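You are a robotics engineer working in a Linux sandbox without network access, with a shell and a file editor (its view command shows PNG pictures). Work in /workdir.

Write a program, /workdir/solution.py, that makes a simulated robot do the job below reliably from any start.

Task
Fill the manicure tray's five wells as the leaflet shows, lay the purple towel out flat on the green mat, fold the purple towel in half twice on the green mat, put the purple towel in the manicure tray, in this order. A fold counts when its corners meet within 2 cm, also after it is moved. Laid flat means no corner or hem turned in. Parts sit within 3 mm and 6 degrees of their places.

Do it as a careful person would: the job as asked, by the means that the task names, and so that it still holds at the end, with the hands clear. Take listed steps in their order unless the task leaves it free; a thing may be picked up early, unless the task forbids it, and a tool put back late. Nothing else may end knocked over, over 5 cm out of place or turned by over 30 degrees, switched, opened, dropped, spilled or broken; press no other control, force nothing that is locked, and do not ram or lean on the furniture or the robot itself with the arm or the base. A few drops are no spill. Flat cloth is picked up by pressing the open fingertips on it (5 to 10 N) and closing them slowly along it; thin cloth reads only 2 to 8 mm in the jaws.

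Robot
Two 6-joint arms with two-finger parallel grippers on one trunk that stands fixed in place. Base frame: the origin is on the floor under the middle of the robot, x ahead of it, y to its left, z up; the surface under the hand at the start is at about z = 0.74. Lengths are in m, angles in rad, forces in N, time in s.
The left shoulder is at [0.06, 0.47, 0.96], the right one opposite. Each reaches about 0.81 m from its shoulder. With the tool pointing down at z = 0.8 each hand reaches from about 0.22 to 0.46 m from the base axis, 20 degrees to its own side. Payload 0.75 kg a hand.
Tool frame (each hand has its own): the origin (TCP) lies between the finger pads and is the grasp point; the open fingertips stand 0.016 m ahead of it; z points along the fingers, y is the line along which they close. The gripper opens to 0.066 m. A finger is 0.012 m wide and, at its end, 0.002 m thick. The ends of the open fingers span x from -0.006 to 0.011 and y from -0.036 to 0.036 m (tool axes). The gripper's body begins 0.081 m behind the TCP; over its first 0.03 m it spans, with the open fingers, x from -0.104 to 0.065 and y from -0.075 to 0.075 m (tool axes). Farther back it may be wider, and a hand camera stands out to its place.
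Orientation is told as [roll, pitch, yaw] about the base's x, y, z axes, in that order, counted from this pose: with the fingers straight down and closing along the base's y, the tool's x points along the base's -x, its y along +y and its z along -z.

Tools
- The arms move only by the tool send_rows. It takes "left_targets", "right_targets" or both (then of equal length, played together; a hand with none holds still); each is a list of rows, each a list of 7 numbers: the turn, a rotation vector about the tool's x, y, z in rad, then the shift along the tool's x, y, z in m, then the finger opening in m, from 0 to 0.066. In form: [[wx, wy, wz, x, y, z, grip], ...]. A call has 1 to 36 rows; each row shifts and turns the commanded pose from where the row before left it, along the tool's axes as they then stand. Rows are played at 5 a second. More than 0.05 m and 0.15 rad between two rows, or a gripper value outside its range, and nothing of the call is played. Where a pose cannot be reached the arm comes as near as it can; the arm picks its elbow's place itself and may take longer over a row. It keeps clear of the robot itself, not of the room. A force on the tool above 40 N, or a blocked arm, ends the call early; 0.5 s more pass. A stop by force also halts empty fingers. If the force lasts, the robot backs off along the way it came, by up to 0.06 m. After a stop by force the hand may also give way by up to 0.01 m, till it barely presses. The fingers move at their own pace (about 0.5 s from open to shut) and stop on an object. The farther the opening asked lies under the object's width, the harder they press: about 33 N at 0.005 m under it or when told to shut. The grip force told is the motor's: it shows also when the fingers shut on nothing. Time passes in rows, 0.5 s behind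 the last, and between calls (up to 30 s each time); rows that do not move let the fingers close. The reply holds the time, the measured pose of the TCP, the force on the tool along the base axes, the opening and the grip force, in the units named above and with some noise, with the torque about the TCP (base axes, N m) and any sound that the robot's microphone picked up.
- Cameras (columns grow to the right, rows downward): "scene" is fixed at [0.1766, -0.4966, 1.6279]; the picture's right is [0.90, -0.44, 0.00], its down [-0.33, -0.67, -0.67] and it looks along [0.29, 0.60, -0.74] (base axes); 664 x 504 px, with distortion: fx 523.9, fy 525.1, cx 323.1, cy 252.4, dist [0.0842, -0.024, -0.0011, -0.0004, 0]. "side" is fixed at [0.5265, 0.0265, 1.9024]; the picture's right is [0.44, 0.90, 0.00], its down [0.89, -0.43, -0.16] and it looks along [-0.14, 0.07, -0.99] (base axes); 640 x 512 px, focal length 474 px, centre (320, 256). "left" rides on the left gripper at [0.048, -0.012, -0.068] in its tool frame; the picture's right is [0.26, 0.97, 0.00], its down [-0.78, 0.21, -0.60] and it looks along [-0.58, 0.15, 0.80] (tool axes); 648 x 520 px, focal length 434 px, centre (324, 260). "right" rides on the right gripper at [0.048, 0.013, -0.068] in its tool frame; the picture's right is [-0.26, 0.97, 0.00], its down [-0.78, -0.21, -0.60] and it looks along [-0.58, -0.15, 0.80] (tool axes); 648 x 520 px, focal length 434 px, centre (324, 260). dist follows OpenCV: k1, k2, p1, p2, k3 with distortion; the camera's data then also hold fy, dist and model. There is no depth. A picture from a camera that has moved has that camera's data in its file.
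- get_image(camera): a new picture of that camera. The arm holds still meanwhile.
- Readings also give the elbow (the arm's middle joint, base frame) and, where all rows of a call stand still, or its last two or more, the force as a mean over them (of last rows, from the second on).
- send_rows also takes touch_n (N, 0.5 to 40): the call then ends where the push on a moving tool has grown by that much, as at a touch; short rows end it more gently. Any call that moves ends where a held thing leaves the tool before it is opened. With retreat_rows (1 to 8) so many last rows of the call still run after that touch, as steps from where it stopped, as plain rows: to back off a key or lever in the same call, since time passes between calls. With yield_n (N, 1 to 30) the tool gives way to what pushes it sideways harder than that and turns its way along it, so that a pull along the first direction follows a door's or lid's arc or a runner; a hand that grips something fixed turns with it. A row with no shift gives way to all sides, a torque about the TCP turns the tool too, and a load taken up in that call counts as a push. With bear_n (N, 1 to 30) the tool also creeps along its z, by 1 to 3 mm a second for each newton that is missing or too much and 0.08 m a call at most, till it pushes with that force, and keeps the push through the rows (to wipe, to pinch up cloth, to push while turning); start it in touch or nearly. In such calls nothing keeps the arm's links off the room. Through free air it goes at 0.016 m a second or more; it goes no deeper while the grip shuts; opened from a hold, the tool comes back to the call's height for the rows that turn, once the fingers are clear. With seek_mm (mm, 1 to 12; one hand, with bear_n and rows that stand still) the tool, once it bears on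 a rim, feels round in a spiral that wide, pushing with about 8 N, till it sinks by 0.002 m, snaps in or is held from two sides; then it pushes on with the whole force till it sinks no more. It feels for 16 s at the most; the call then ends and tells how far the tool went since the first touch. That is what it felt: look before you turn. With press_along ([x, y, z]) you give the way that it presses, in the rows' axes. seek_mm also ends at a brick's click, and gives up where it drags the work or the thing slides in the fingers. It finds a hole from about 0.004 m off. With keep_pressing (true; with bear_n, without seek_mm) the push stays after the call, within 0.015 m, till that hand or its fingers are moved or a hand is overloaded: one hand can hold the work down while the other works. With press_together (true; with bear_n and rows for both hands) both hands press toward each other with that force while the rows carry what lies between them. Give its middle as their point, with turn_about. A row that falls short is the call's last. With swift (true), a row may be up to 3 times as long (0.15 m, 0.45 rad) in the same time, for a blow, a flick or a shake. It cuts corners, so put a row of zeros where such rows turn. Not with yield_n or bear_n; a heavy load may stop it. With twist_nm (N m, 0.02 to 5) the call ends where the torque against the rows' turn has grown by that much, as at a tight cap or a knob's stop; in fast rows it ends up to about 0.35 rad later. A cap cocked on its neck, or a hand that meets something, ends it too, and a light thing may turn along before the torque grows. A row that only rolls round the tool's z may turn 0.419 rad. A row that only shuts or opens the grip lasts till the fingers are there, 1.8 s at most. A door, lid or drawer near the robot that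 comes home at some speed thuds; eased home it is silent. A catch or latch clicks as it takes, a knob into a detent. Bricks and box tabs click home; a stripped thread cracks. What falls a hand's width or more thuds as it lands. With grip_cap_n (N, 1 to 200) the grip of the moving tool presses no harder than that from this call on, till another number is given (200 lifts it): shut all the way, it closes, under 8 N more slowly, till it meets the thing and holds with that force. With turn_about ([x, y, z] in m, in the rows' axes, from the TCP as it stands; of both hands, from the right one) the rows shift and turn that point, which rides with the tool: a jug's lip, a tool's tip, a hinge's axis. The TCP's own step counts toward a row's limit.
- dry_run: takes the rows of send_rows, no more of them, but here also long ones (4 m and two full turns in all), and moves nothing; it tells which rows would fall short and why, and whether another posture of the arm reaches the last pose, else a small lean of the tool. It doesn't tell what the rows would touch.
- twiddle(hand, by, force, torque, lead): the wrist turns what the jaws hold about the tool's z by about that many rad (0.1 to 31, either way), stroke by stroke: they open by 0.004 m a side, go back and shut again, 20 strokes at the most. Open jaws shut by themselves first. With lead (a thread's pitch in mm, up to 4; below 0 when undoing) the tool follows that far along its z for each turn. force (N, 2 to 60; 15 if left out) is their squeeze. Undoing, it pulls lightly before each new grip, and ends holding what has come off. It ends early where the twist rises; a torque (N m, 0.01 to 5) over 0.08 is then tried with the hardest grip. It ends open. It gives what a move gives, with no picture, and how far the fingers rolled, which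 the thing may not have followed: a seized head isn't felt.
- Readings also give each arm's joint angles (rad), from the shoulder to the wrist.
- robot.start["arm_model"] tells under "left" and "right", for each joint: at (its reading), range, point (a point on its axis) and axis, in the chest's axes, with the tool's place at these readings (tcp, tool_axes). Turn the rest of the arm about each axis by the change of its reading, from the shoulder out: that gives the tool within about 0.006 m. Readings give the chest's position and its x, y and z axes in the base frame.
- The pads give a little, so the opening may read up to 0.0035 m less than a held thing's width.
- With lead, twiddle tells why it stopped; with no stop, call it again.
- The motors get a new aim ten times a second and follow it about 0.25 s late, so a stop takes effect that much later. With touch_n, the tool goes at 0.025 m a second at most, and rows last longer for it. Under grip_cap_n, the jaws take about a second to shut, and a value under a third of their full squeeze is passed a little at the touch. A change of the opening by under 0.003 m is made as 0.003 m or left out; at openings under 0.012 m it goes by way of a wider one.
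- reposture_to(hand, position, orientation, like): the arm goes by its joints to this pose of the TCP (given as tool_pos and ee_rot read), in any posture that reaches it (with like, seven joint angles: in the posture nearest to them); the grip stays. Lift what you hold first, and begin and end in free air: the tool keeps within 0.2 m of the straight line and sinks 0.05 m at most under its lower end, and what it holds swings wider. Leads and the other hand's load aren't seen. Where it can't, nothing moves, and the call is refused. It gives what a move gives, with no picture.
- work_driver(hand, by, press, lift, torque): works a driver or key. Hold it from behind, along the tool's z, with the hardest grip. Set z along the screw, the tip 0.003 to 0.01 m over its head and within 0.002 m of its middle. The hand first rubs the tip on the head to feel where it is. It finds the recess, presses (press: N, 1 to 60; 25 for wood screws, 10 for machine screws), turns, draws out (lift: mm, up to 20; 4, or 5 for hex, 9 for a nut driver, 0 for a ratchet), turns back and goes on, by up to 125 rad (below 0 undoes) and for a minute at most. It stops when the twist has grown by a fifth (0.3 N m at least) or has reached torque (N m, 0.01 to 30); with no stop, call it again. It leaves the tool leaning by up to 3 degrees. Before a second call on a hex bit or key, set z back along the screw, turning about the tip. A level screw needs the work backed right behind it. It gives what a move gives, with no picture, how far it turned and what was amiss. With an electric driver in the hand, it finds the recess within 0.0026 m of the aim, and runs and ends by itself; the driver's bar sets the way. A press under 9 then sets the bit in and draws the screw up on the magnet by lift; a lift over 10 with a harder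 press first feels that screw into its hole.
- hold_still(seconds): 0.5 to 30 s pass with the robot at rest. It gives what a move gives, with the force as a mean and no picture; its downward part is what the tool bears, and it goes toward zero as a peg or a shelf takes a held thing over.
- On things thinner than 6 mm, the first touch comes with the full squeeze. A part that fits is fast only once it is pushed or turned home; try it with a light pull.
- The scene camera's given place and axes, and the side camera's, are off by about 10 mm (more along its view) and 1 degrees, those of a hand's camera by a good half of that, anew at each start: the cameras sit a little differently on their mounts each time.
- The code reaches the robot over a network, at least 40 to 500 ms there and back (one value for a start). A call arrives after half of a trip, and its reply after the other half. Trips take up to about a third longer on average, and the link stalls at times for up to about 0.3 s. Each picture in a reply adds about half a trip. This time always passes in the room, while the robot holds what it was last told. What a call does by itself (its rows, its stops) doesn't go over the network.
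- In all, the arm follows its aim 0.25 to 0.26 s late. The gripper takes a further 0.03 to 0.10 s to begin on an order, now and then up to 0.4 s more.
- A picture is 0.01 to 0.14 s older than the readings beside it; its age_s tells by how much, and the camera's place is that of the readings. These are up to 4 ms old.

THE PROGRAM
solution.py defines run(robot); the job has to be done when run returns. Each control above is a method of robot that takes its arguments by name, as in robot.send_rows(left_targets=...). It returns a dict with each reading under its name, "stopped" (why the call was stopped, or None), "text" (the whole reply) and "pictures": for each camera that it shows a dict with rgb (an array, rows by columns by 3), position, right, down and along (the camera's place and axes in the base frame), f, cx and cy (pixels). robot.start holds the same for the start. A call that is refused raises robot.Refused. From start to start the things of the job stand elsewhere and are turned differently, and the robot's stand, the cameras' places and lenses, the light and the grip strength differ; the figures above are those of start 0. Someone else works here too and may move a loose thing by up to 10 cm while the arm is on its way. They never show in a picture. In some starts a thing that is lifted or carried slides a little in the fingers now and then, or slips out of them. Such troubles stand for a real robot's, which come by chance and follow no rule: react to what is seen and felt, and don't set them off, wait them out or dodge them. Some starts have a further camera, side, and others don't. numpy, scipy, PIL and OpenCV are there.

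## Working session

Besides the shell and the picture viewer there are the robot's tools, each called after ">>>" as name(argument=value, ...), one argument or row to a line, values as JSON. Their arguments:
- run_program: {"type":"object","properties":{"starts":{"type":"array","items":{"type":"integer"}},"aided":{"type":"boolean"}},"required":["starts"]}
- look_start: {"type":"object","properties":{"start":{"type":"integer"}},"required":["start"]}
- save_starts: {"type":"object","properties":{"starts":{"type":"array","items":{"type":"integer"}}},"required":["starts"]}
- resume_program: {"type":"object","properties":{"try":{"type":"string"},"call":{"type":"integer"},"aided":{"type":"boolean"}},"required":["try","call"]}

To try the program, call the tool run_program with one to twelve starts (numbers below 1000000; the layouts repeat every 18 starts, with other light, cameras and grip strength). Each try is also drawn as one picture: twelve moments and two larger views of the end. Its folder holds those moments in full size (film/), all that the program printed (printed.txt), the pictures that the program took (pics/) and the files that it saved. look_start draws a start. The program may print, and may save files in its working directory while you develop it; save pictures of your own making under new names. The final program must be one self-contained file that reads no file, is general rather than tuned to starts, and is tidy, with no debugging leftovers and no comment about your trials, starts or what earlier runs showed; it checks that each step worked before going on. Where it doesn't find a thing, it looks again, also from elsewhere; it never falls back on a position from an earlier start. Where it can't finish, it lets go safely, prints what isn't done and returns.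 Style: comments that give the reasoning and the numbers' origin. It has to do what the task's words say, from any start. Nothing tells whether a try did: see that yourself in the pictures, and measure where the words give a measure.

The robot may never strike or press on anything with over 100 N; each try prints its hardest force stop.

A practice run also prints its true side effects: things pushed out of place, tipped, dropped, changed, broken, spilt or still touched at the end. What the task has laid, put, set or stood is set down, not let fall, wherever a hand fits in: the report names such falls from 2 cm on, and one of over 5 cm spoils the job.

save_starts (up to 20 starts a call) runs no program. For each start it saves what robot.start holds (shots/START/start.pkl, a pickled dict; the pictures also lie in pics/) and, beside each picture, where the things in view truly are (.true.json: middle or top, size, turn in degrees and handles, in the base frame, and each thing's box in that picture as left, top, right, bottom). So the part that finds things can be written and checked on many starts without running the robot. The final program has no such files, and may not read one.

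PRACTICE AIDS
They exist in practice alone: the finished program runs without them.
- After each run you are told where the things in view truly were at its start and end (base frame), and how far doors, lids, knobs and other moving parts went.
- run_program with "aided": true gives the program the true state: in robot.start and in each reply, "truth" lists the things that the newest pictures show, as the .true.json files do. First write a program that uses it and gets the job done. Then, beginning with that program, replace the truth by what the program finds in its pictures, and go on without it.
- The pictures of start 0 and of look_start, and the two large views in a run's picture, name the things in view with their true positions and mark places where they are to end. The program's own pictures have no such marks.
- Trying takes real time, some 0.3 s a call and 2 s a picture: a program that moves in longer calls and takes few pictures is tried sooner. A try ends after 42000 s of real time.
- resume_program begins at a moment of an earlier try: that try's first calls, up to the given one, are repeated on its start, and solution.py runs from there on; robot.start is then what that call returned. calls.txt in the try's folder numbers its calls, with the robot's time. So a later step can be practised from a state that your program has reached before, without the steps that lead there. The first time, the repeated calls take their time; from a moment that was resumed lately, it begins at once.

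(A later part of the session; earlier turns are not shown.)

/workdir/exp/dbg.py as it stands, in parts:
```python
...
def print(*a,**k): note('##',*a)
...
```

>>> run_program(
  starts=[90,91,92,93,94,97,98,99,102,103,105,106],
  aided=true,
)

```text
start 90: the program ran to its end; ended at 2656 s after 1303 calls; force stops 0; side effects: none; picture: runs/101_start90/film.png
truly, at the start (base frame, m): manicure tray middle [0.509, 0.556, 0.751], turned 1.0 degrees; red polish bottle middle [0.284, 0.594, 0.775], turned -90.0 degrees; remover bottle middle [0.324, 0.476, 0.789], turned 83.0 degrees; cuticle cream jar middle [0.293, 0.659, 0.76], turned -99.0 degrees; pink polish bottle middle [0.36, -0.203, 0.775], turned -47.0 degrees; nail buffer block middle [0.399, -0.117, 0.785], turned -106.0 degrees; purple towel middle [0.526, -0.167, 0.762], its own corners [[0.409, -0.086, 0.764], [0.471, -0.21, 0.743], [0.602, -0.267, 0.743], [0.54, -0.022, 0.747]], 29% lying open; green mat top [0.461, 0.17, 0.743], turned 90.0 degrees; manicure tray top [0.478, 0.555, 0.746], turned 91.0 degrees
truly, at the end (base frame, m): manicure tray middle [0.508, 0.557, 0.751], turned 1.0 degrees; red polish bottle middle [0.613, 0.502, 0.783], turned -90.0 degrees; remover bottle middle [0.61, 0.659, 0.797], turned -90.0 degrees; cuticle cream jar middle [0.612, 0.555, 0.768], turned -139.0 degrees; pink polish bottle middle [0.614, 0.455, 0.783], turned -87.0 degrees; nail buffer block middle [0.611, 0.609, 0.793], turned 91.0 degrees; purple towel middle [0.48, 0.571, 0.758], its own corners [[0.418, 0.469, 0.75], [0.42, 0.463, 0.771], [0.421, 0.475, 0.772], [0.417, 0.48, 0.751]], 26% lying open; green mat top [0.461, 0.17, 0.743], turned 90.0 degrees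; manicure tray top [0.477, 0.556, 0.746], turned 91.0 degrees; purple round bead middle [0.406, -0.49, 0.753], turned -90.0 degrees; white round bead middle [0.456, -0.44, 0.753], turned -90.0 degrees; black round bead middle [0.456, -0.49, 0.753], turned -90.0 degrees; gold flat bead middle [0.506, -0.44, 0.75], turned -90.0 degrees; red round bead middle [0.506, -0.49, 0.753], turned -90.0 degrees; charm pin middle [0.476, -0.59, 0.813], turned -90.0 degrees
[1303 2655s v334] end real 8611 cpu 105 MB 300

start 91: the program ran to its end; ended at 2487 s after 1246 calls; force stops 0; side effects: none; picture: runs/101_start91/film.png
truly, at the start (base frame, m): manicure tray middle [0.589, 0.523, 0.751], turned -87.0 degrees; red polish bottle middle [0.311, 0.205, 0.775], turned -32.0 degrees; remover bottle middle [0.377, 0.581, 0.789], turned -172.0 degrees; cuticle cream jar middle [0.407, 0.425, 0.76], turned -20.0 degrees; pink polish bottle middle [0.452, -0.171, 0.775], turned -108.0 degrees; nail buffer block middle [0.334, -0.275, 0.785], turned -67.0 degrees; purple towel middle [0.592, -0.272, 0.762], its own corners [[0.569, -0.169, 0.743], [0.538, -0.306, 0.743], [0.638, -0.395, 0.743], [0.665, -0.134, 0.743]], 29% lying open; green mat top [0.511, 0.12, 0.743], turned 90.0 degrees; manicure tray top [0.587, 0.554, 0.746], turned 3.0 degrees
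truly, at the end (base frame, m): manicure tray middle [0.587, 0.523, 0.751], turned -88.0 degrees; red polish bottle middle [0.536, 0.418, 0.783], turned -179.0 degrees; remover bottle middle [0.691, 0.424, 0.797], turned -178.0 degrees; cuticle cream jar middle [0.589, 0.42, 0.768], turned -33.0 degrees; pink polish bottle middle [0.488, 0.416, 0.783], turned -175.0 degrees; nail buffer block middle [0.641, 0.422, 0.793], turned -88.0 degrees; purple towel middle [0.605, 0.565, 0.758], its own corners [[0.493, 0.609, 0.751], [0.489, 0.605, 0.764], [0.499, 0.606, 0.771], [0.503, 0.614, 0.749]], 26% lying open; green mat top [0.511, 0.12, 0.743], turned 90.0 degrees; manicure tray top [0.586, 0.554, 0.746], turned 2.0 degrees; purple round bead middle [0.456, -0.54, 0.753], turned -90.0 degrees; white round bead middle [0.506, -0.49, 0.753], turned -90.0 degrees; black round bead middle [0.506, -0.54, 0.753], turned -90.0 degrees; gold flat bead middle [0.556, -0.49, 0.75], turned -90.0 degrees; red round bead middle [0.556, -0.54, 0.753], turned -90.0 degrees; charm pin middle [0.526, -0.64, 0.813], turned -90.0 degrees
[1246 2487s v337] end real 8466 cpu 110 MB 299

start 92: the program ran to its end; ended at 2541 s after 1315 calls; force stops 0; side effects: none; picture: runs/101_start92/film.png
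truly, at the start (base frame, m): manicure tray middle [0.6, 0.459, 0.751], turned 2.0 degrees; red polish bottle middle [0.36, 0.207, 0.775], turned -31.0 degrees; remover bottle middle [0.385, 0.361, 0.789], turned 8.0 degrees; cuticle cream jar middle [0.405, 0.465, 0.76], turned -149.0 degrees; pink polish bottle middle [0.385, -0.377, 0.775], turned -110.0 degrees; nail buffer block middle [0.378, -0.27, 0.785], turned 90.0 degrees; purple towel middle [0.584, -0.3, 0.762], its own corners [[0.534, -0.203, 0.743], [0.549, -0.337, 0.742], [0.652, -0.415, 0.743], [0.621, -0.148, 0.747]], 28% lying open; green mat top [0.561, 0.07, 0.743], turned 90.0 degrees; manicure tray top [0.568, 0.458, 0.746], turned 92.0 degrees
truly, at the end (base frame, m): manicure tray middle [0.6, 0.459, 0.751], turned 2.0 degrees; red polish bottle middle [0.705, 0.407, 0.783], turned -87.0 degrees; remover bottle middle [0.699, 0.563, 0.797], turned -88.0 degrees; cuticle cream jar middle [0.703, 0.46, 0.768], turned 79.0 degrees; pink polish bottle middle [0.707, 0.36, 0.783], turned -87.0 degrees; nail buffer block middle [0.701, 0.514, 0.793], turned 3.0 degrees; purple towel middle [0.47, 0.192, 0.755], its own corners [[0.408, 0.093, 0.753], [0.407, 0.085, 0.757], [0.411, 0.096, 0.77], [0.403, 0.103, 0.746]], 27% lying open; green mat top [0.561, 0.07, 0.743], turned 90.0 degrees; manicure tray top [0.568, 0.458, 0.746], turned 92.0 degrees
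[1315 2541s v374] end real 8483 cpu 125 MB 300

start 93: the program ran to its end; ended at 2543 s after 1249 calls; force stops 0; side effects: none; picture: runs/101_start93/film.png
truly, at the start (base frame, m): manicure tray middle [0.649, 0.455, 0.751], turned 0.0 degrees; red polish bottle middle [0.353, 0.238, 0.775], turned -115.0 degrees; remover bottle middle [0.446, 0.559, 0.789], turned 178.0 degrees; cuticle cream jar middle [0.423, 0.406, 0.76], turned 31.0 degrees; pink polish bottle middle [0.432, -0.351, 0.775], turned -171.0 degrees; nail buffer block middle [0.447, -0.217, 0.785], turned -25.0 degrees; purple towel middle [0.671, -0.329, 0.764], its own corners [[0.621, -0.237, 0.743], [0.641, -0.363, 0.742], [0.749, -0.442, 0.743], [0.705, -0.189, 0.743]], 26% lying open; green mat top [0.561, 0.07, 0.743], turned 90.0 degrees; manicure tray top [0.617, 0.454, 0.746], turned 90.0 degrees
truly, at the end (base frame, m): manicure tray middle [0.648, 0.455, 0.751], turned 0.0 degrees; red polish bottle middle [0.751, 0.399, 0.783], turned -89.0 degrees; remover bottle middle [0.752, 0.554, 0.797], turned -91.0 degrees; cuticle cream jar middle [0.751, 0.452, 0.768], turned -60.0 degrees; pink polish bottle middle [0.751, 0.352, 0.783], turned -90.0 degrees; nail buffer block middle [0.752, 0.504, 0.793], turned 90.0 degrees; purple towel middle [0.622, 0.468, 0.758], its own corners [[0.558, 0.37, 0.749], [0.564, 0.359, 0.766], [0.559, 0.368, 0.77], [0.553, 0.385, 0.749]], 26% lying open; green mat top [0.561, 0.07, 0.743], turned 90.0 degrees; manicure tray top [0.616, 0.455, 0.746], turned 90.0 degrees; purple round bead middle [0.506, -0.59, 0.753], turned -90.0 degrees; manicure tray leaflet middle [0.887, 0.052, 0.873], turned -91.0 degrees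; black round bead middle [0.556, -0.59, 0.753], turned -90.0 degrees; gold flat bead middle [0.606, -0.54, 0.75], turned -90.0 degrees; red round bead middle [0.606, -0.59, 0.753], turned -90.0 degrees
[1249 2543s v344] end real 8665 cpu 111 MB 300

start 94: the program ran to its end; ended at 2506 s after 1357 calls; force stops 0; side effects: none; picture: runs/101_start94/film.png
truly, at the start (base frame, m): manicure tray middle [0.643, 0.522, 0.751], turned 1.0 degrees; red polish bottle middle [0.382, 0.398, 0.775], turned -11.0 degrees; remover bottle middle [0.32, 0.488, 0.789], turned 163.0 degrees; cuticle cream jar middle [0.369, 0.597, 0.76], turned -46.0 degrees; pink polish bottle middle [0.311, -0.007, 0.775], turned -1.0 degrees; nail buffer block middle [0.411, -0.158, 0.785], turned 40.0 degrees; purple towel middle [0.596, -0.217, 0.762], its own corners [[0.514, -0.136, 0.743], [0.57, -0.273, 0.743], [0.688, -0.317, 0.743], [0.594, -0.162, 0.791]], 25% lying open; green mat top [0.511, 0.12, 0.743], turned 90.0 degrees; manicure tray top [0.612, 0.521, 0.746], turned 91.0 degrees
truly, at the end (base frame, m): manicure tray middle [0.641, 0.522, 0.751], turned 1.0 degrees; red polish bottle middle [0.745, 0.467, 0.783], turned -89.0 degrees; remover bottle middle [0.744, 0.623, 0.797], turned -89.0 degrees; cuticle cream jar middle [0.744, 0.52, 0.768], turned 165.0 degrees; pink polish bottle middle [0.745, 0.42, 0.783], turned -89.0 degrees; nail buffer block middle [0.744, 0.573, 0.793], turned 90.0 degrees; purple towel middle [0.613, 0.536, 0.758], its own corners [[0.559, 0.434, 0.771], [0.543, 0.442, 0.749], [0.549, 0.432, 0.753], [0.555, 0.431, 0.759]], 26% lying open; green mat top [0.511, 0.12, 0.743], turned 90.0 degrees;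 manicure tray top [0.61, 0.521, 0.746], turned 91.0 degrees; white round bead middle [0.506, -0.49, 0.753], turned -90.0 degrees; purple round bead middle [0.456, -0.54, 0.753], turned -90.0 degrees; black round bead middle [0.506, -0.54, 0.753], turned -90.0 degrees; gold flat bead middle [0.556, -0.49, 0.75], turned -90.0 degrees; manicure tray leaflet middle [0.826, 0.094, 0.873], turned -93.0 degrees; charm pin middle [0.526, -0.64, 0.813], turned -90.0 degrees
[1357 2505s v369] end real 8561 cpu 119 MB 299

start 97: the program ran to its end; ended at 2260 s after 1181 calls; force stops 1, the hardest at 40 N; side effects: none; picture: runs/101_start97/film.png
truly, at the start (base frame, m): manicure tray middle [0.541, 0.471, 0.751], turned -14.0 degrees; red polish bottle middle [0.299, 0.57, 0.775], turned -10.0 degrees; remover bottle middle [0.32, 0.38, 0.789], turned 49.0 degrees; cuticle cream jar middle [0.29, 0.475, 0.76], turned -85.0 degrees; pink polish bottle middle [0.323, -0.321, 0.775], turned 51.0 degrees; nail buffer block middle [0.353, -0.196, 0.785], turned 99.0 degrees; purple towel middle [0.542, -0.259, 0.763], its own corners [[0.503, -0.16, 0.746], [0.503, -0.293, 0.742], [0.581, -0.371, 0.743], [0.605, -0.119, 0.746]], 27% lying open; green mat top [0.461, 0.07, 0.743], turned 90.0 degrees; manicure tray top [0.51, 0.479, 0.746], turned 76.0 degrees
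truly, at the end (base frame, m): manicure tray middle [0.539, 0.473, 0.751], turned -15.0 degrees; red polish bottle middle [0.625, 0.392, 0.783], turned -104.0 degrees; remover bottle middle [0.664, 0.543, 0.797], turned -108.0 degrees; cuticle cream jar middle [0.639, 0.444, 0.768], turned 159.0 degrees; pink polish bottle middle [0.613, 0.347, 0.783], turned -105.0 degrees; nail buffer block middle [0.652, 0.495, 0.793], turned 165.0 degrees; purple towel middle [0.509, 0.489, 0.76], its own corners [[0.423, 0.412, 0.749], [0.426, 0.404, 0.772], [0.425, 0.399, 0.761], [0.44, 0.398, 0.749]], 25% lying open; green mat top [0.461, 0.07, 0.743], turned 90.0 degrees; manicure tray top [0.508, 0.48, 0.746], turned 75.0 degrees; white round bead middle [0.456, -0.54, 0.753], turned -90.0 degrees; purple round bead middle [0.406, -0.59, 0.753], turned -90.0 degrees; gold flat bead middle [0.506, -0.54, 0.75], turned -90.0 degrees; black round bead middle [0.456, -0.59, 0.753], turned -90.0 degrees; red round bead middle [0.506, -0.59, 0.753], turned -90.0 degrees; charm pin middle [0.476, -0.69, 0.813], turned -90.0 degrees; manicure tray leaflet middle [0.775, 0.07, 0.873], turned -93.0 degrees
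[1181 2260s v312] end real 7836 cpu 97 MB 300

start 98: the program ran to its end; ended at 2331 s after 1305 calls; force stops 2, the hardest at 41 N; side effects: none; picture: runs/101_start98/film.png
truly, at the start (base frame, m): manicure tray middle [0.642, 0.512, 0.751], turned 1.0 degrees; red polish bottle middle [0.309, 0.425, 0.775], turned -141.0 degrees; remover bottle middle [0.4, 0.485, 0.789], turned 57.0 degrees; cuticle cream jar middle [0.356, 0.607, 0.76], turned -96.0 degrees; pink polish bottle middle [0.438, -0.35, 0.775], turned -33.0 degrees; nail buffer block middle [0.411, -0.275, 0.785], turned 165.0 degrees; purple towel middle [0.606, -0.237, 0.762], its own corners [[0.493, -0.162, 0.743], [0.558, -0.281, 0.743], [0.679, -0.343, 0.743], [0.673, -0.091, 0.748]], 29% lying open; green mat top [0.511, 0.12, 0.743], turned 90.0 degrees; manicure tray top [0.61, 0.511, 0.746], turned 91.0 degrees
truly, at the end (base frame, m): manicure tray middle [0.641, 0.51, 0.751], turned 2.0 degrees; red polish bottle middle [0.746, 0.458, 0.783], turned -91.0 degrees; remover bottle middle [0.74, 0.614, 0.797], turned -89.0 degrees; cuticle cream jar middle [0.744, 0.511, 0.768], turned 130.0 degrees; pink polish bottle middle [0.748, 0.411, 0.783], turned -88.0 degrees; nail buffer block middle [0.742, 0.563, 0.793], turned 92.0 degrees; purple towel middle [0.413, 0.242, 0.755], its own corners [[0.347, 0.142, 0.747], [0.341, 0.155, 0.76], [0.363, 0.139, 0.757], [0.351, 0.143, 0.755]], 26% lying open; green mat top [0.511, 0.12, 0.743], turned 90.0 degrees; manicure tray top [0.609, 0.509, 0.746], turned 92.0 degrees
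[1305 2331s v330] end real 8754 cpu 99 MB 294

start 99: the program ran to its end; ended at 2548 s after 1371 calls; force stops 0; side effects: none; picture: runs/101_start99/film.png
truly, at the start (base frame, m): manicure tray middle [0.643, 0.477, 0.751], turned 88.0 degrees; red polish bottle middle [0.306, 0.2, 0.775], turned 3.0 degrees; remover bottle middle [0.329, 0.36, 0.789], turned 120.0 degrees; cuticle cream jar middle [0.427, 0.437, 0.76], turned -6.0 degrees; pink polish bottle middle [0.309, -0.164, 0.775], turned -20.0 degrees; nail buffer block middle [0.462, -0.227, 0.785], turned 54.0 degrees; purple towel middle [0.57, -0.345, 0.762], its own corners [[0.508, -0.251, 0.743], [0.527, -0.393, 0.743], [0.651, -0.448, 0.743], [0.59, -0.195, 0.743]], 29% lying open; green mat top [0.511, 0.07, 0.743], turned 90.0 degrees; manicure tray top [0.642, 0.446, 0.746], turned 178.0 degrees
truly, at the end (base frame, m): manicure tray middle [0.641, 0.477, 0.751], turned 89.0 degrees; red polish bottle middle [0.7, 0.578, 0.783], turned 2.0 degrees; remover bottle middle [0.543, 0.582, 0.797], turned -1.0 degrees; cuticle cream jar middle [0.647, 0.58, 0.768], turned -114.0 degrees; pink polish bottle middle [0.747, 0.578, 0.783], turned -1.0 degrees; nail buffer block middle [0.594, 0.58, 0.793], turned 178.0 degrees; purple towel middle [0.414, 0.194, 0.755], its own corners [[0.343, 0.098, 0.749], [0.354, 0.108, 0.771], [0.357, 0.09, 0.759], [0.347, 0.097, 0.754]], 27% lying open; green mat top [0.511, 0.07, 0.743], turned 90.0 degrees; manicure tray top [0.641, 0.445, 0.746], turned 179.0 degrees
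[1371 2548s v349] end real 8613 cpu 110 MB 296

start 102: the program ran to its end; ended at 2285 s after 1184 calls; force stops 0; side effects: none; picture: runs/101_start102/film.png
truly, at the start (base frame, m): manicure tray middle [0.646, 0.513, 0.751], turned 93.0 degrees; red polish bottle middle [0.311, 0.182, 0.775], turned 43.0 degrees; remover bottle middle [0.306, 0.31, 0.789], turned -173.0 degrees; cuticle cream jar middle [0.45, 0.61, 0.76], turned -67.0 degrees; pink polish bottle middle [0.422, -0.258, 0.775], turned -134.0 degrees; nail buffer block middle [0.37, -0.233, 0.785], turned 5.0 degrees; purple towel middle [0.585, -0.277, 0.766], its own corners [[0.511, -0.2, 0.743], [0.57, -0.327, 0.743], [0.682, -0.361, 0.743], [0.551, -0.203, 0.773]], 20% lying open; green mat top [0.511, 0.12, 0.743], turned 90.0 degrees; manicure tray top [0.648, 0.482, 0.746], turned -177.0 degrees
truly, at the end (base frame, m): manicure tray middle [0.646, 0.513, 0.751], turned 93.0 degrees; red polish bottle middle [0.695, 0.619, 0.783], turned 5.0 degrees; remover bottle middle [0.54, 0.611, 0.797], turned 3.0 degrees; cuticle cream jar middle [0.643, 0.616, 0.768], turned -141.0 degrees; pink polish bottle middle [0.743, 0.623, 0.783], turned 3.0 degrees; nail buffer block middle [0.59, 0.613, 0.793], turned -87.0 degrees; purple towel middle [0.424, 0.236, 0.756], its own corners [[0.367, 0.138, 0.778], [0.354, 0.142, 0.758], [0.353, 0.146, 0.746], [0.366, 0.149, 0.786]], 25% lying open; green mat top [0.511, 0.12, 0.743], turned 90.0 degrees; manicure tray top [0.647, 0.482, 0.746], turned -177.0 degrees; manicure tray leaflet middle [0.83, 0.102, 0.873], turned -92.0 degrees
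[1184 2285s v304] end real 8038 cpu 100 MB 298

start 103: the program ran to its end; ended at 2587 s after 1354 calls; force stops 1, the hardest at 40 N; side effects: none; picture: runs/101_start103/film.png
truly, at the start (base frame, m): manicure tray middle [0.521, 0.48, 0.751], turned -82.0 degrees; red polish bottle middle [0.27, 0.36, 0.775], turned 84.0 degrees; remover bottle middle [0.325, 0.565, 0.789], turned 120.0 degrees; cuticle cream jar middle [0.282, 0.463, 0.76], turned 67.0 degrees; pink polish bottle middle [0.278, -0.228, 0.775], turned 115.0 degrees; nail buffer block middle [0.346, -0.292, 0.785], turned 177.0 degrees; purple towel middle [0.545, -0.335, 0.763], its own corners [[0.472, -0.248, 0.743], [0.511, -0.378, 0.742], [0.634, -0.431, 0.743], [0.551, -0.276, 0.775]], 26% lying open; green mat top [0.461, 0.07, 0.743], turned 90.0 degrees; manicure tray top [0.516, 0.511, 0.746], turned 8.0 degrees; manicure tray leaflet middle [0.794, 0.125, 0.873], turned -88.0 degrees
truly, at the end (base frame, m): manicure tray middle [0.521, 0.48, 0.751], turned -82.0 degrees; red polish bottle middle [0.481, 0.37, 0.783], turned -173.0 degrees; remover bottle middle [0.634, 0.393, 0.797], turned -172.0 degrees; cuticle cream jar middle [0.533, 0.378, 0.768], turned 60.0 degrees; pink polish bottle middle [0.434, 0.363, 0.783], turned -172.0 degrees; nail buffer block middle [0.586, 0.385, 0.793], turned 8.0 degrees; purple towel middle [0.533, 0.51, 0.758], its own corners [[0.426, 0.562, 0.75], [0.419, 0.557, 0.768], [0.428, 0.555, 0.771], [0.437, 0.562, 0.749]], 26% lying open; green mat top [0.461, 0.07, 0.743], turned 90.0 degrees; manicure tray top [0.516, 0.511, 0.746], turned 8.0 degrees; white round bead middle [0.456, -0.54, 0.753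], turned -90.0 degrees; purple round bead middle [0.406, -0.59, 0.753], turned -90.0 degrees; gold flat bead middle [0.506, -0.54, 0.75], turned -90.0 degrees; black round bead middle [0.456, -0.59, 0.753], turned -90.0 degrees; red round bead middle [0.506, -0.59, 0.753], turned -90.0 degrees; charm pin middle [0.476, -0.69, 0.813], turned -90.0 degrees
[1354 2587s v346] end real 8799 cpu 117 MB 299

start 105: the program ran to its end; ended at 2514 s after 1314 calls; force stops 0; side effects: none; picture: runs/101_start105/film.png
truly, at the start (base frame, m): manicure tray middle [0.522, 0.473, 0.751], turned 172.0 degrees; red polish bottle middle [0.322, 0.372, 0.775], turned -60.0 degrees; remover bottle middle [0.292, 0.452, 0.789], turned -9.0 degrees; cuticle cream jar middle [0.322, 0.545, 0.76], turned -109.0 degrees; pink polish bottle middle [0.326, -0.284, 0.775], turned 171.0 degrees; nail buffer block middle [0.392, -0.31, 0.785], turned -172.0 degrees; purple towel middle [0.491, -0.273, 0.761], its own corners [[0.459, -0.168, 0.743], [0.411, -0.281, 0.743], [0.554, -0.377, 0.743], [0.524, -0.225, 0.775]], 28% lying open; green mat top [0.461, 0.07, 0.743], turned 90.0 degrees; manicure tray top [0.553, 0.469, 0.746], turned -98.0 degrees
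truly, at the end (base frame, m): manicure tray middle [0.48, 0.495, 0.751], turned -179.0 degrees; red polish bottle middle [0.377, 0.55, 0.783], turned 90.0 degrees; remover bottle middle [0.379, 0.394, 0.797], turned 89.0 degrees; cuticle cream jar middle [0.378, 0.497, 0.768], turned 133.0 degrees; pink polish bottle middle [0.376, 0.597, 0.783], turned 90.0 degrees; nail buffer block middle [0.378, 0.444, 0.793], turned -179.0 degrees; purple towel middle [0.392, 0.194, 0.755], its own corners [[0.332, 0.092, 0.75], [0.331, 0.093, 0.761], [0.337, 0.099, 0.769], [0.322, 0.101, 0.746]], 26% lying open; green mat top [0.461, 0.07, 0.743], turned 90.0 degrees; manicure tray top [0.512, 0.495, 0.746], turned -89.0 degrees; manicure tray leaflet middle [0.793, 0.028, 0.873], turned -93.0 degrees
[1314 2513s v490] end real 4874 cpu 193 MB 419

start 106: the program ran to its end; ended at 2443 s after 1332 calls; force stops 0; side effects: none; picture: runs/101_start106/film.png
truly, at the start (base frame, m): manicure tray middle [0.585, 0.473, 0.751], turned -15.0 degrees; red polish bottle middle [0.379, 0.5, 0.775], turned -113.0 degrees; remover bottle middle [0.307, 0.198, 0.789], turned 140.0 degrees; cuticle cream jar middle [0.366, 0.579, 0.76], turned -63.0 degrees; pink polish bottle middle [0.342, -0.302, 0.775], turned 91.0 degrees; nail buffer block middle [0.433, -0.309, 0.785], turned -53.0 degrees; purple towel middle [0.59, -0.288, 0.762], its own corners [[0.543, -0.188, 0.743], [0.554, -0.319, 0.742], [0.666, -0.39, 0.743], [0.61, -0.231, 0.778]], 26% lying open; green mat top [0.511, 0.07, 0.743], turned 90.0 degrees; manicure tray top [0.555, 0.481, 0.746], turned 75.0 degrees
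truly, at the end (base frame, m): manicure tray middle [0.584, 0.473, 0.751], turned -15.0 degrees; red polish bottle middle [0.669, 0.392, 0.783], turned -108.0 degrees; remover bottle middle [0.71, 0.542, 0.797], turned -106.0 degrees; cuticle cream jar middle [0.683, 0.442, 0.768], turned -164.0 degrees; pink polish bottle middle [0.657, 0.346, 0.783], turned -105.0 degrees; nail buffer block middle [0.697, 0.494, 0.793], turned -104.0 degrees; purple towel middle [0.557, 0.5, 0.758], its own corners [[0.471, 0.418, 0.753], [0.468, 0.414, 0.758], [0.469, 0.422, 0.766], [0.473, 0.427, 0.749]], 26% lying open; green mat top [0.511, 0.07, 0.743], turned 90.0 degrees; manicure tray top [0.554, 0.481, 0.746], turned 75.0 degrees; white round bead middle [0.506, -0.54, 0.753], turned -90.0 degrees; purple round bead middle [0.456, -0.59, 0.753], turned -90.0 degrees; black round bead middle [0.506, -0.59, 0.753], turned -90.0 degrees; gold flat bead middle [0.556, -0.54, 0.75], turned -90.0 degrees; red round bead middle [0.556, -0.59, 0.753], turned -90.0 degrees; manicure tray leaflet middle [0.819, 0.004, 0.873], turned -89.0 degrees; charm pin middle [0.526, -0.69, 0.813], turned -90.0 degrees
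[1332 2443s v363] end real 8229 cpu 115 MB 300
```

```bash
cd /workdir && cat > exp/tc.py <<'E'
import re,glob,os
for f in sorted(glob.glob('runs/%s_*/notes.txt'%os.environ.get('R','101'))):
    s=re.search(r'start(\d+)',f)[1]+':'
    for l in open(f):
        m=re.match(r'\[\d+ (\d+)s',l)
        if not m: continue
        t=m[1]
        if 'CKPT open_out' in l: s+='\n   %s O'%t
        elif ' hang ' in l and '##' not in l: s+=' %s%s'%(l.split()[4][0],l.split()[6][2:4])
        elif 'CKPT spread' in l: s+=' S%s'%t
        elif 'SPREAD' in l: s+=' %s=%s'%(l.split()[4],re.search(r'SPREAD (\d+)',l)[1])
        elif 'measured' in l and 'RESULT' in l: s+=' m'+l.split()[-1]
        elif 'ACCEPT' in l: s+=' ACCEPT '+l.split()[-1]
        elif '##' in l: s+=' !'+l.split('##')[1].replace('towel: ','').strip()[:60]
    print(s)
E
python3 - < exp/tc.py
```

```text
102:
   504 O r45 S596 fold2=26 !it does not lie neatly folded
   800 O l40 r42 l48 S983 fold2=18 m17.9 stow=21 m47.2 !its corners have come apart in the tray
   1310 O l48 S1401 !it does not lie neatly folded
   1588 O r39 l41 r48 S1767 fold2=17 !its corners cannot be made out
   1992 O l46 S2078 fold2=18 !its corners cannot be made out !time
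103:
   520 O r32 l48 S659 S707 fold2=24 m23.3 !its corners do not meet
   930 O l41 r44
   1064 O r45
   1152 O !a move ended early: stopped in row 11 (left hand): the force
   1196 O r45
   1285 O l48
   1370 O l48 S1452 fold2=18 m19.6 !its corners do not meet
   1668 O l48 S1755 fold2=22 m24.8 !its corners do not meet
   1983 O l43 !the towel is not in the fingers
   2068 O r39 l48
   2199 O r45 S2287 fold2=12 m11.7 stow=19 m27.8 !its corners have come apart in the tray !time
105: !remover bottle: it is no longer where it was !remover bottle: the tray is no longer where it was !nail buffer: the tray is no longer where it was !nail buffer: the tray is no longer where it was !pink polish: it is no longer where it was
   2087 O r34 l46 S2231 S2279 fold2=16 !its corners cannot be made out !time
106:
   489 O r31 l45
   621 O l46 S709 fold2=22 m22.0 !its corners do not meet
   922 O l48 S1013 fold2=26 m26.2 !its corners do not meet
   1225 O l48 S1312 fold2=16 m18.8 stow=19 m18.6 ACCEPT 18.8
   1645 O l47 S1734 fold2=19 m21.2 !its corners do not meet
   1940 O l42 r42 l48 S2118 fold2=13 m13.0 stow=14 m13.0 ACCEPT 13.9 !time
90:
   525 O r47 S618 fold2=35 !its corners cannot be made out
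   860 O l28 r48 S1009 fold2=19 m20.0 !its corners do not meet
   1247 O l45
   1340 O l46 S1431 fold2=18 m19.1 !its corners do not meet
   1672 O l45
   1767 O r48
   1856 O r47 S1948 fold2=20 m19.4 !its corners do not meet
   2186 O l40 r48 S2327 fold2=14 m15.3 stow=17 m24.0 !its corners have come apart in the tray !time
91:
   510 O r44 S605 fold2=12 m13.3 stow=15 m11.4 ACCEPT 14.8
   998 O l48 S1089 S1141 fold2=19 m20.2 !its corners do not meet
   1362 O l41 r48 S1504
   1556 O l42 r44 l48 S1747 fold2=32 m33.2 !its corners do not meet
   1978 O l42 r42 l48 S2167 fold2=12 m14.3 stow=17 m53.2 !its corners have come apart in the tray !time
92:
   468 O r44 S558 fold2=14 m12.5 stow=17 m17.1 ACCEPT 17.5
   908 O l47 S998 fold2=13 m11.5 stow=14 m12.0 ACCEPT 14.3
   1354 O l48
   1445 O l48 S1536 fold2=23 m23.3 !its corners do not meet
   1749 O l41 r48 S1886 fold2=15 m14.3 stow=21 m12.4 ACCEPT 21.4
   2248 O l47 S2335 fold2=20 m20.2 !its corners do not meet !time
93:
   621 O r42 l48 S768 fold2=27 m27.8 !its corners do not meet
   1000 O l40 r43 l43 r43 l48 S1293 fold2=15 !its corners cannot be made out
   1528 O l45 S1618 fold2=16 m18.4 stow=22 m15.6 ACCEPT 22.4
   1993 O l48 S2084
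   2136 O l47 S2224 fold2=18 m18.0 stow=28 m28.2 !its corners have come apart in the tray !time
94:
   462 O r32 l39 r46 S644 fold2=15 m15.5 stow=16 m16.0 ACCEPT 16.1
   998 O l45 S1079 fold2=12 m13.4 stow=13 !its corners cannot be made out
   1404 O l48 S1487 fold2=20 m20.6 !its corners do not meet
   1714 O l41 r48 S1841 !it does not lie neatly folded
   2003 O r38 l41 r47 S2174 fold2=18 m18.7 stow=18 m18.0 ACCEPT 17.9 !time
97:
   515 O r48 S607
   665 O r43 l44 r44
   849 O l45
   934 O l48 S1018 !it does not lie neatly folded
   1211 O r48
   1302 O !a move ended early: stopped in row 4 (left hand): the force 
   1340 O l48
   1427 O l45 S1511 fold2=20 m20.6 !its corners do not meet
   1756 O l40 r39 l48 S1932 fold2=21 m14.8 stow=22 m22.8 !its corners have come apart in the tray !time
98:
   451 O r44 !the towel is not in the fingers
   536 O !a move ended early: stopped in row 6 (right hand): the force
   565 O !a move ended early: stopped in row 3 (right hand): the force
   594 O l47
   683 O r44 l42 r48 S860 !it does not lie neatly folded
   1021 O r36 l40 r41 l46 S1236 S1279 !it does not lie neatly folded
   1431 O r37 l40 r46 S1602 fold2=17 m15.8 stow=18 m18.9 ACCEPT 18.4
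   1937 O !a move ended early: stopped in row 5 (left hand): the held t
   1972 O l23 r38 l47 S2146 fold2=25 !its corners cannot be made out !time
99:
   522 O r46 S608 fold2=37 m38.9 !its corners do not meet
   824 O l40 r41 l48 S991 fold2=18 m20.6 !its corners do not meet
   1205 O l45 S1290 fold2=31 m32.6 !its corners do not meet
   1507 O l39 r39 l48 S1680 fold2=36 !it does not lie neatly folded
   1874 O l43 r47 S2002 S2048 fold2=21 m22.1 !its corners do not meet
   2263 O l48 S2347 fold2=18 !its corners cannot be made out !time
```

```bash
cd /workdir && grep -v "miss \[.*\] \[" runs/101_start105/notes.txt | awk '/CKPT open_out/{exit} {print}' | sed -E 's/ +/ /g; s/miss \[[^]]*\]//; s/\.[0-9]+ / /g' | cut -c1-120 | awk '{k=$4; if(k=="hold"&&p=="hold"){n++; last=$0; next} if(n){print "   ..."n" more: "last; n=0} print; p=k}' | head -90
```

```text
[39 68s v28] tray NOT in place
[39 68s v28] sweep
[53 86s v38] tray NOT in place
[57 99s v40] tray NOT in place
[57 99s v40] locate remover bottle [289 448 741.7] [0.59] err [-2 -5 2.2] yaw 1 tilt 0/0
[57 99s v40] plan left lean 0 [406. 392 748. ]
[60 104s v41] ## remover bottle: it is no longer where it was
[68 118s v43] tray NOT in place
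[68 118s v43] sweep
[86 147s v55] locate remover bottle [295. 459 740.1] [0.67] err [1 3 0.6] yaw 2 tilt 0/0
[86 147s v55] plan left lean 0 [407 396 748. ]
[89 152s v56] expect [0.67] 
[94 158s v57] expect [0.67] 
[96 162s v57] plan left lean 0 [407 396 748. ]
[103 173s v59] tray NOT in place
[104 176s v59] sweep
[114 189s v65] ## remover bottle: the tray is no longer where it was
[117 196s v65] plan left lean 0 [380. 80. 743.]
[123 207s v67] hold [0.76] w 34 [ 3 -0 67.3]  err [-17. -4. 2.1] yaw 4 tilt 2/2
[125 211s v67] release  tray [ 525 481 3003.6]
[133 226s v69] sweep
[151 259s v81] locate remover bottle [394 82 741.9] [0.64] err [-0 -1. -0.6] yaw 2 tilt 0/0
[151 259s v81] plan left lean 0 [409. 395 748. ]
[154 265s v82] expect [0.64] 
[159 270s v83] expect [0.64] 
[161 274s v83] plan left lean 0 [409. 395 748. ]
[168 286s v85] hold [0.91] w 33 [ 5 1 63.8]  err [-2 -3 -1.3] yaw 2 tilt 1/0
   ...2 more: [175 294s v89] hold [1.0] w 33 [ 5 1 63. ]  err [-1 -1 -1.1] yaw 2 tilt 0/1
[175 294s v89] release  tray [ 522 479 3013.3]
[187 327s v93] locate remover bottle [412 394. 745.8] [0.74] err [ 2. -0 -1.7] yaw 2 tilt 0/0
[191 337s v95] locate nail buffer [ 399 -304 739.1] [0.93] err [-0 -0. -1. ] yaw 1 tilt 0/0
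[191 337s v95] plan right lean 0 [340. 80. 743.]
[194 344s v96] expect [0.93] 
[199 350s v97] expect [0.93] 
[201 354s v97] plan right lean 0 [340. 80. 743.]
[207 366s v99] hold [1.0] w 24 [29. -0 66.6]  err [-0 -1. -1.1] yaw -0 tilt 1/0
[209 370s v99] release  tray [ 526 479 3007.9]
[217 386s v101] locate nail buffer [340 84 743.6] [0.74] err [-0 1 0.5] yaw 2 tilt 0/0
[217 386s v101] plan left lean 0 [418 444 748. ]
[220 390s v102] expect [0.74] 
[225 395s v103] expect [0.74] 
[227 400s v103] plan left lean 0 [418 444 748. ]
[234 416s v105] hold [0.4] w 24 [ 4 -0 75.2]  err [-1. -7 -0.8] yaw 3 tilt 1/1
   ...16 more: [302 521s v137] hold [0.53] w 24 [-8 8 56.1]  err [ 1. -3 -22.5] yaw 2 tilt 0/16
[306 528s v139] tray NOT in place
[307 530s v139] sweep
[317 543s v145] ## nail buffer: the tray is no longer where it was
[320 549s v145] plan left lean -0 [380. 80. 743.]
[327 565s v147] hold [0.21] w 24 [-8 10 56.5]  err [ -2 -5 -23.5] yaw 1 tilt 0/15
[329 571s v147] release  tray [ 520 483 2971.8]
[337 589s v149] sweep
[355 621s v161] locate nail buffer [369 90 743.3] [0.78] err [-0 1 0.2] yaw 2 tilt 0/0
[355 621s v161] plan left lean 0 [410 451 748. ]
[358 625s v162] expect [0.78] 
[363 630s v163] expect [0.78] 
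[365 635s v163] plan left lean 0 [410 451 748. ]
[372 649s v165] hold [0.45] w 24 [ 4. 1 74.1]  err [-1 -4 -0.3] yaw 4 tilt 0/0
   ...10 more: [414 712s v185] hold [0.44] w 24 [-12 1 68.4]  err [ -0 -6 -13.3] yaw 0 tilt 0/33
[418 718s v187] tray NOT in place
[419 720s v187] sweep
[429 734s v193] ## nail buffer: the tray is no longer where it was
[432 740s v193] plan left lean -0 [380. 80. 743.]
[439 756s v195] hold [0.25] w 24 [-19 1 70.8]  err [ -0. -3 -20.5] yaw 1 tilt 5/34
[441 762s v195] release  tray [ 514 487 2926.4]
[449 780s v197] sweep
[467 813s v209] locate nail buffer [469 90 758.7] [0.84] err [-2 1 3.4] yaw -8 tilt 90/90
[467 813s v209] plan left lean -0 [402 461. 748. ]
[470 819s v210] expect [0.84] 
[475 824s v211] expect [0.84] 
[477 829s v211] plan left lean -0 [402 461. 748. ]
[484 842s v213] hold [0.31] w 24 [-51 1 54.9]  err [0 0 1.9] yaw 0 tilt 2/178
   ...6 more: [513 886s v225] hold [0.44] w 24 [-36 -0. 49.3]  err [0 0 1.2] yaw -0 tilt 0/179
[513 886s v225] release  tray [ 513 487 2929.4]
[521 905s v227] locate nail buffer [404 460 746.9] [0.78] err [ 2 0 -1.2] yaw 2 tilt 0/180
[525 915s v229] locate cream jar [327 550 739.7] [0.76] err [ 2 0 -0.3] yaw -161 tilt 0/0
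[525 915s v229] plan left lean 0 [415 512 748. ]
[528 920s v230] expect [0.76] 
[533 926s v231] expect [0.76] 
[535 930s v231] plan left lean 0 [415 512 748. ]
[542 944s v233] hold [0.77] w 43 [ 3 -0 38.3]  err [ 2 0 -0.7] yaw -163 tilt 1/1
   ...2 more: [549 952s v237] hold [0.76] w 43 [ 2 -0 37.2]  err [ 3 0 -0.6] yaw -162 tilt 1/0
[549 952s v237] release  tray [ 517 487 2915.8]
[557 971s v239] locate cream jar [416 513 747.5] [0.55] err [ 2 0 -0.5] yaw -162 tilt 0/0
[561 979s v241] locate red polish [329 376 737.8] [0.94] err [ 2 -0 -2.2] yaw 0 tilt 0/0
[561 979s v241] plan left lean 0 [426 564 748. ]
[564 988s v242] expect [0.94] 
[569 994s v243] expect [0.94] 
[571 998s v243] plan left lean 0 [426 564 748. ]
[578 1015s v245] hold [0.85] w 13 [ 4 0 57.1]  err [ 1 0 -0.5] yaw -1 tilt 1/2
   ...2 more: [585 1023s v249] hold [0.84] w 13 [ 4 0 56.9]  err [ 1 1 -0.6] yaw -2 tilt 0/0
```

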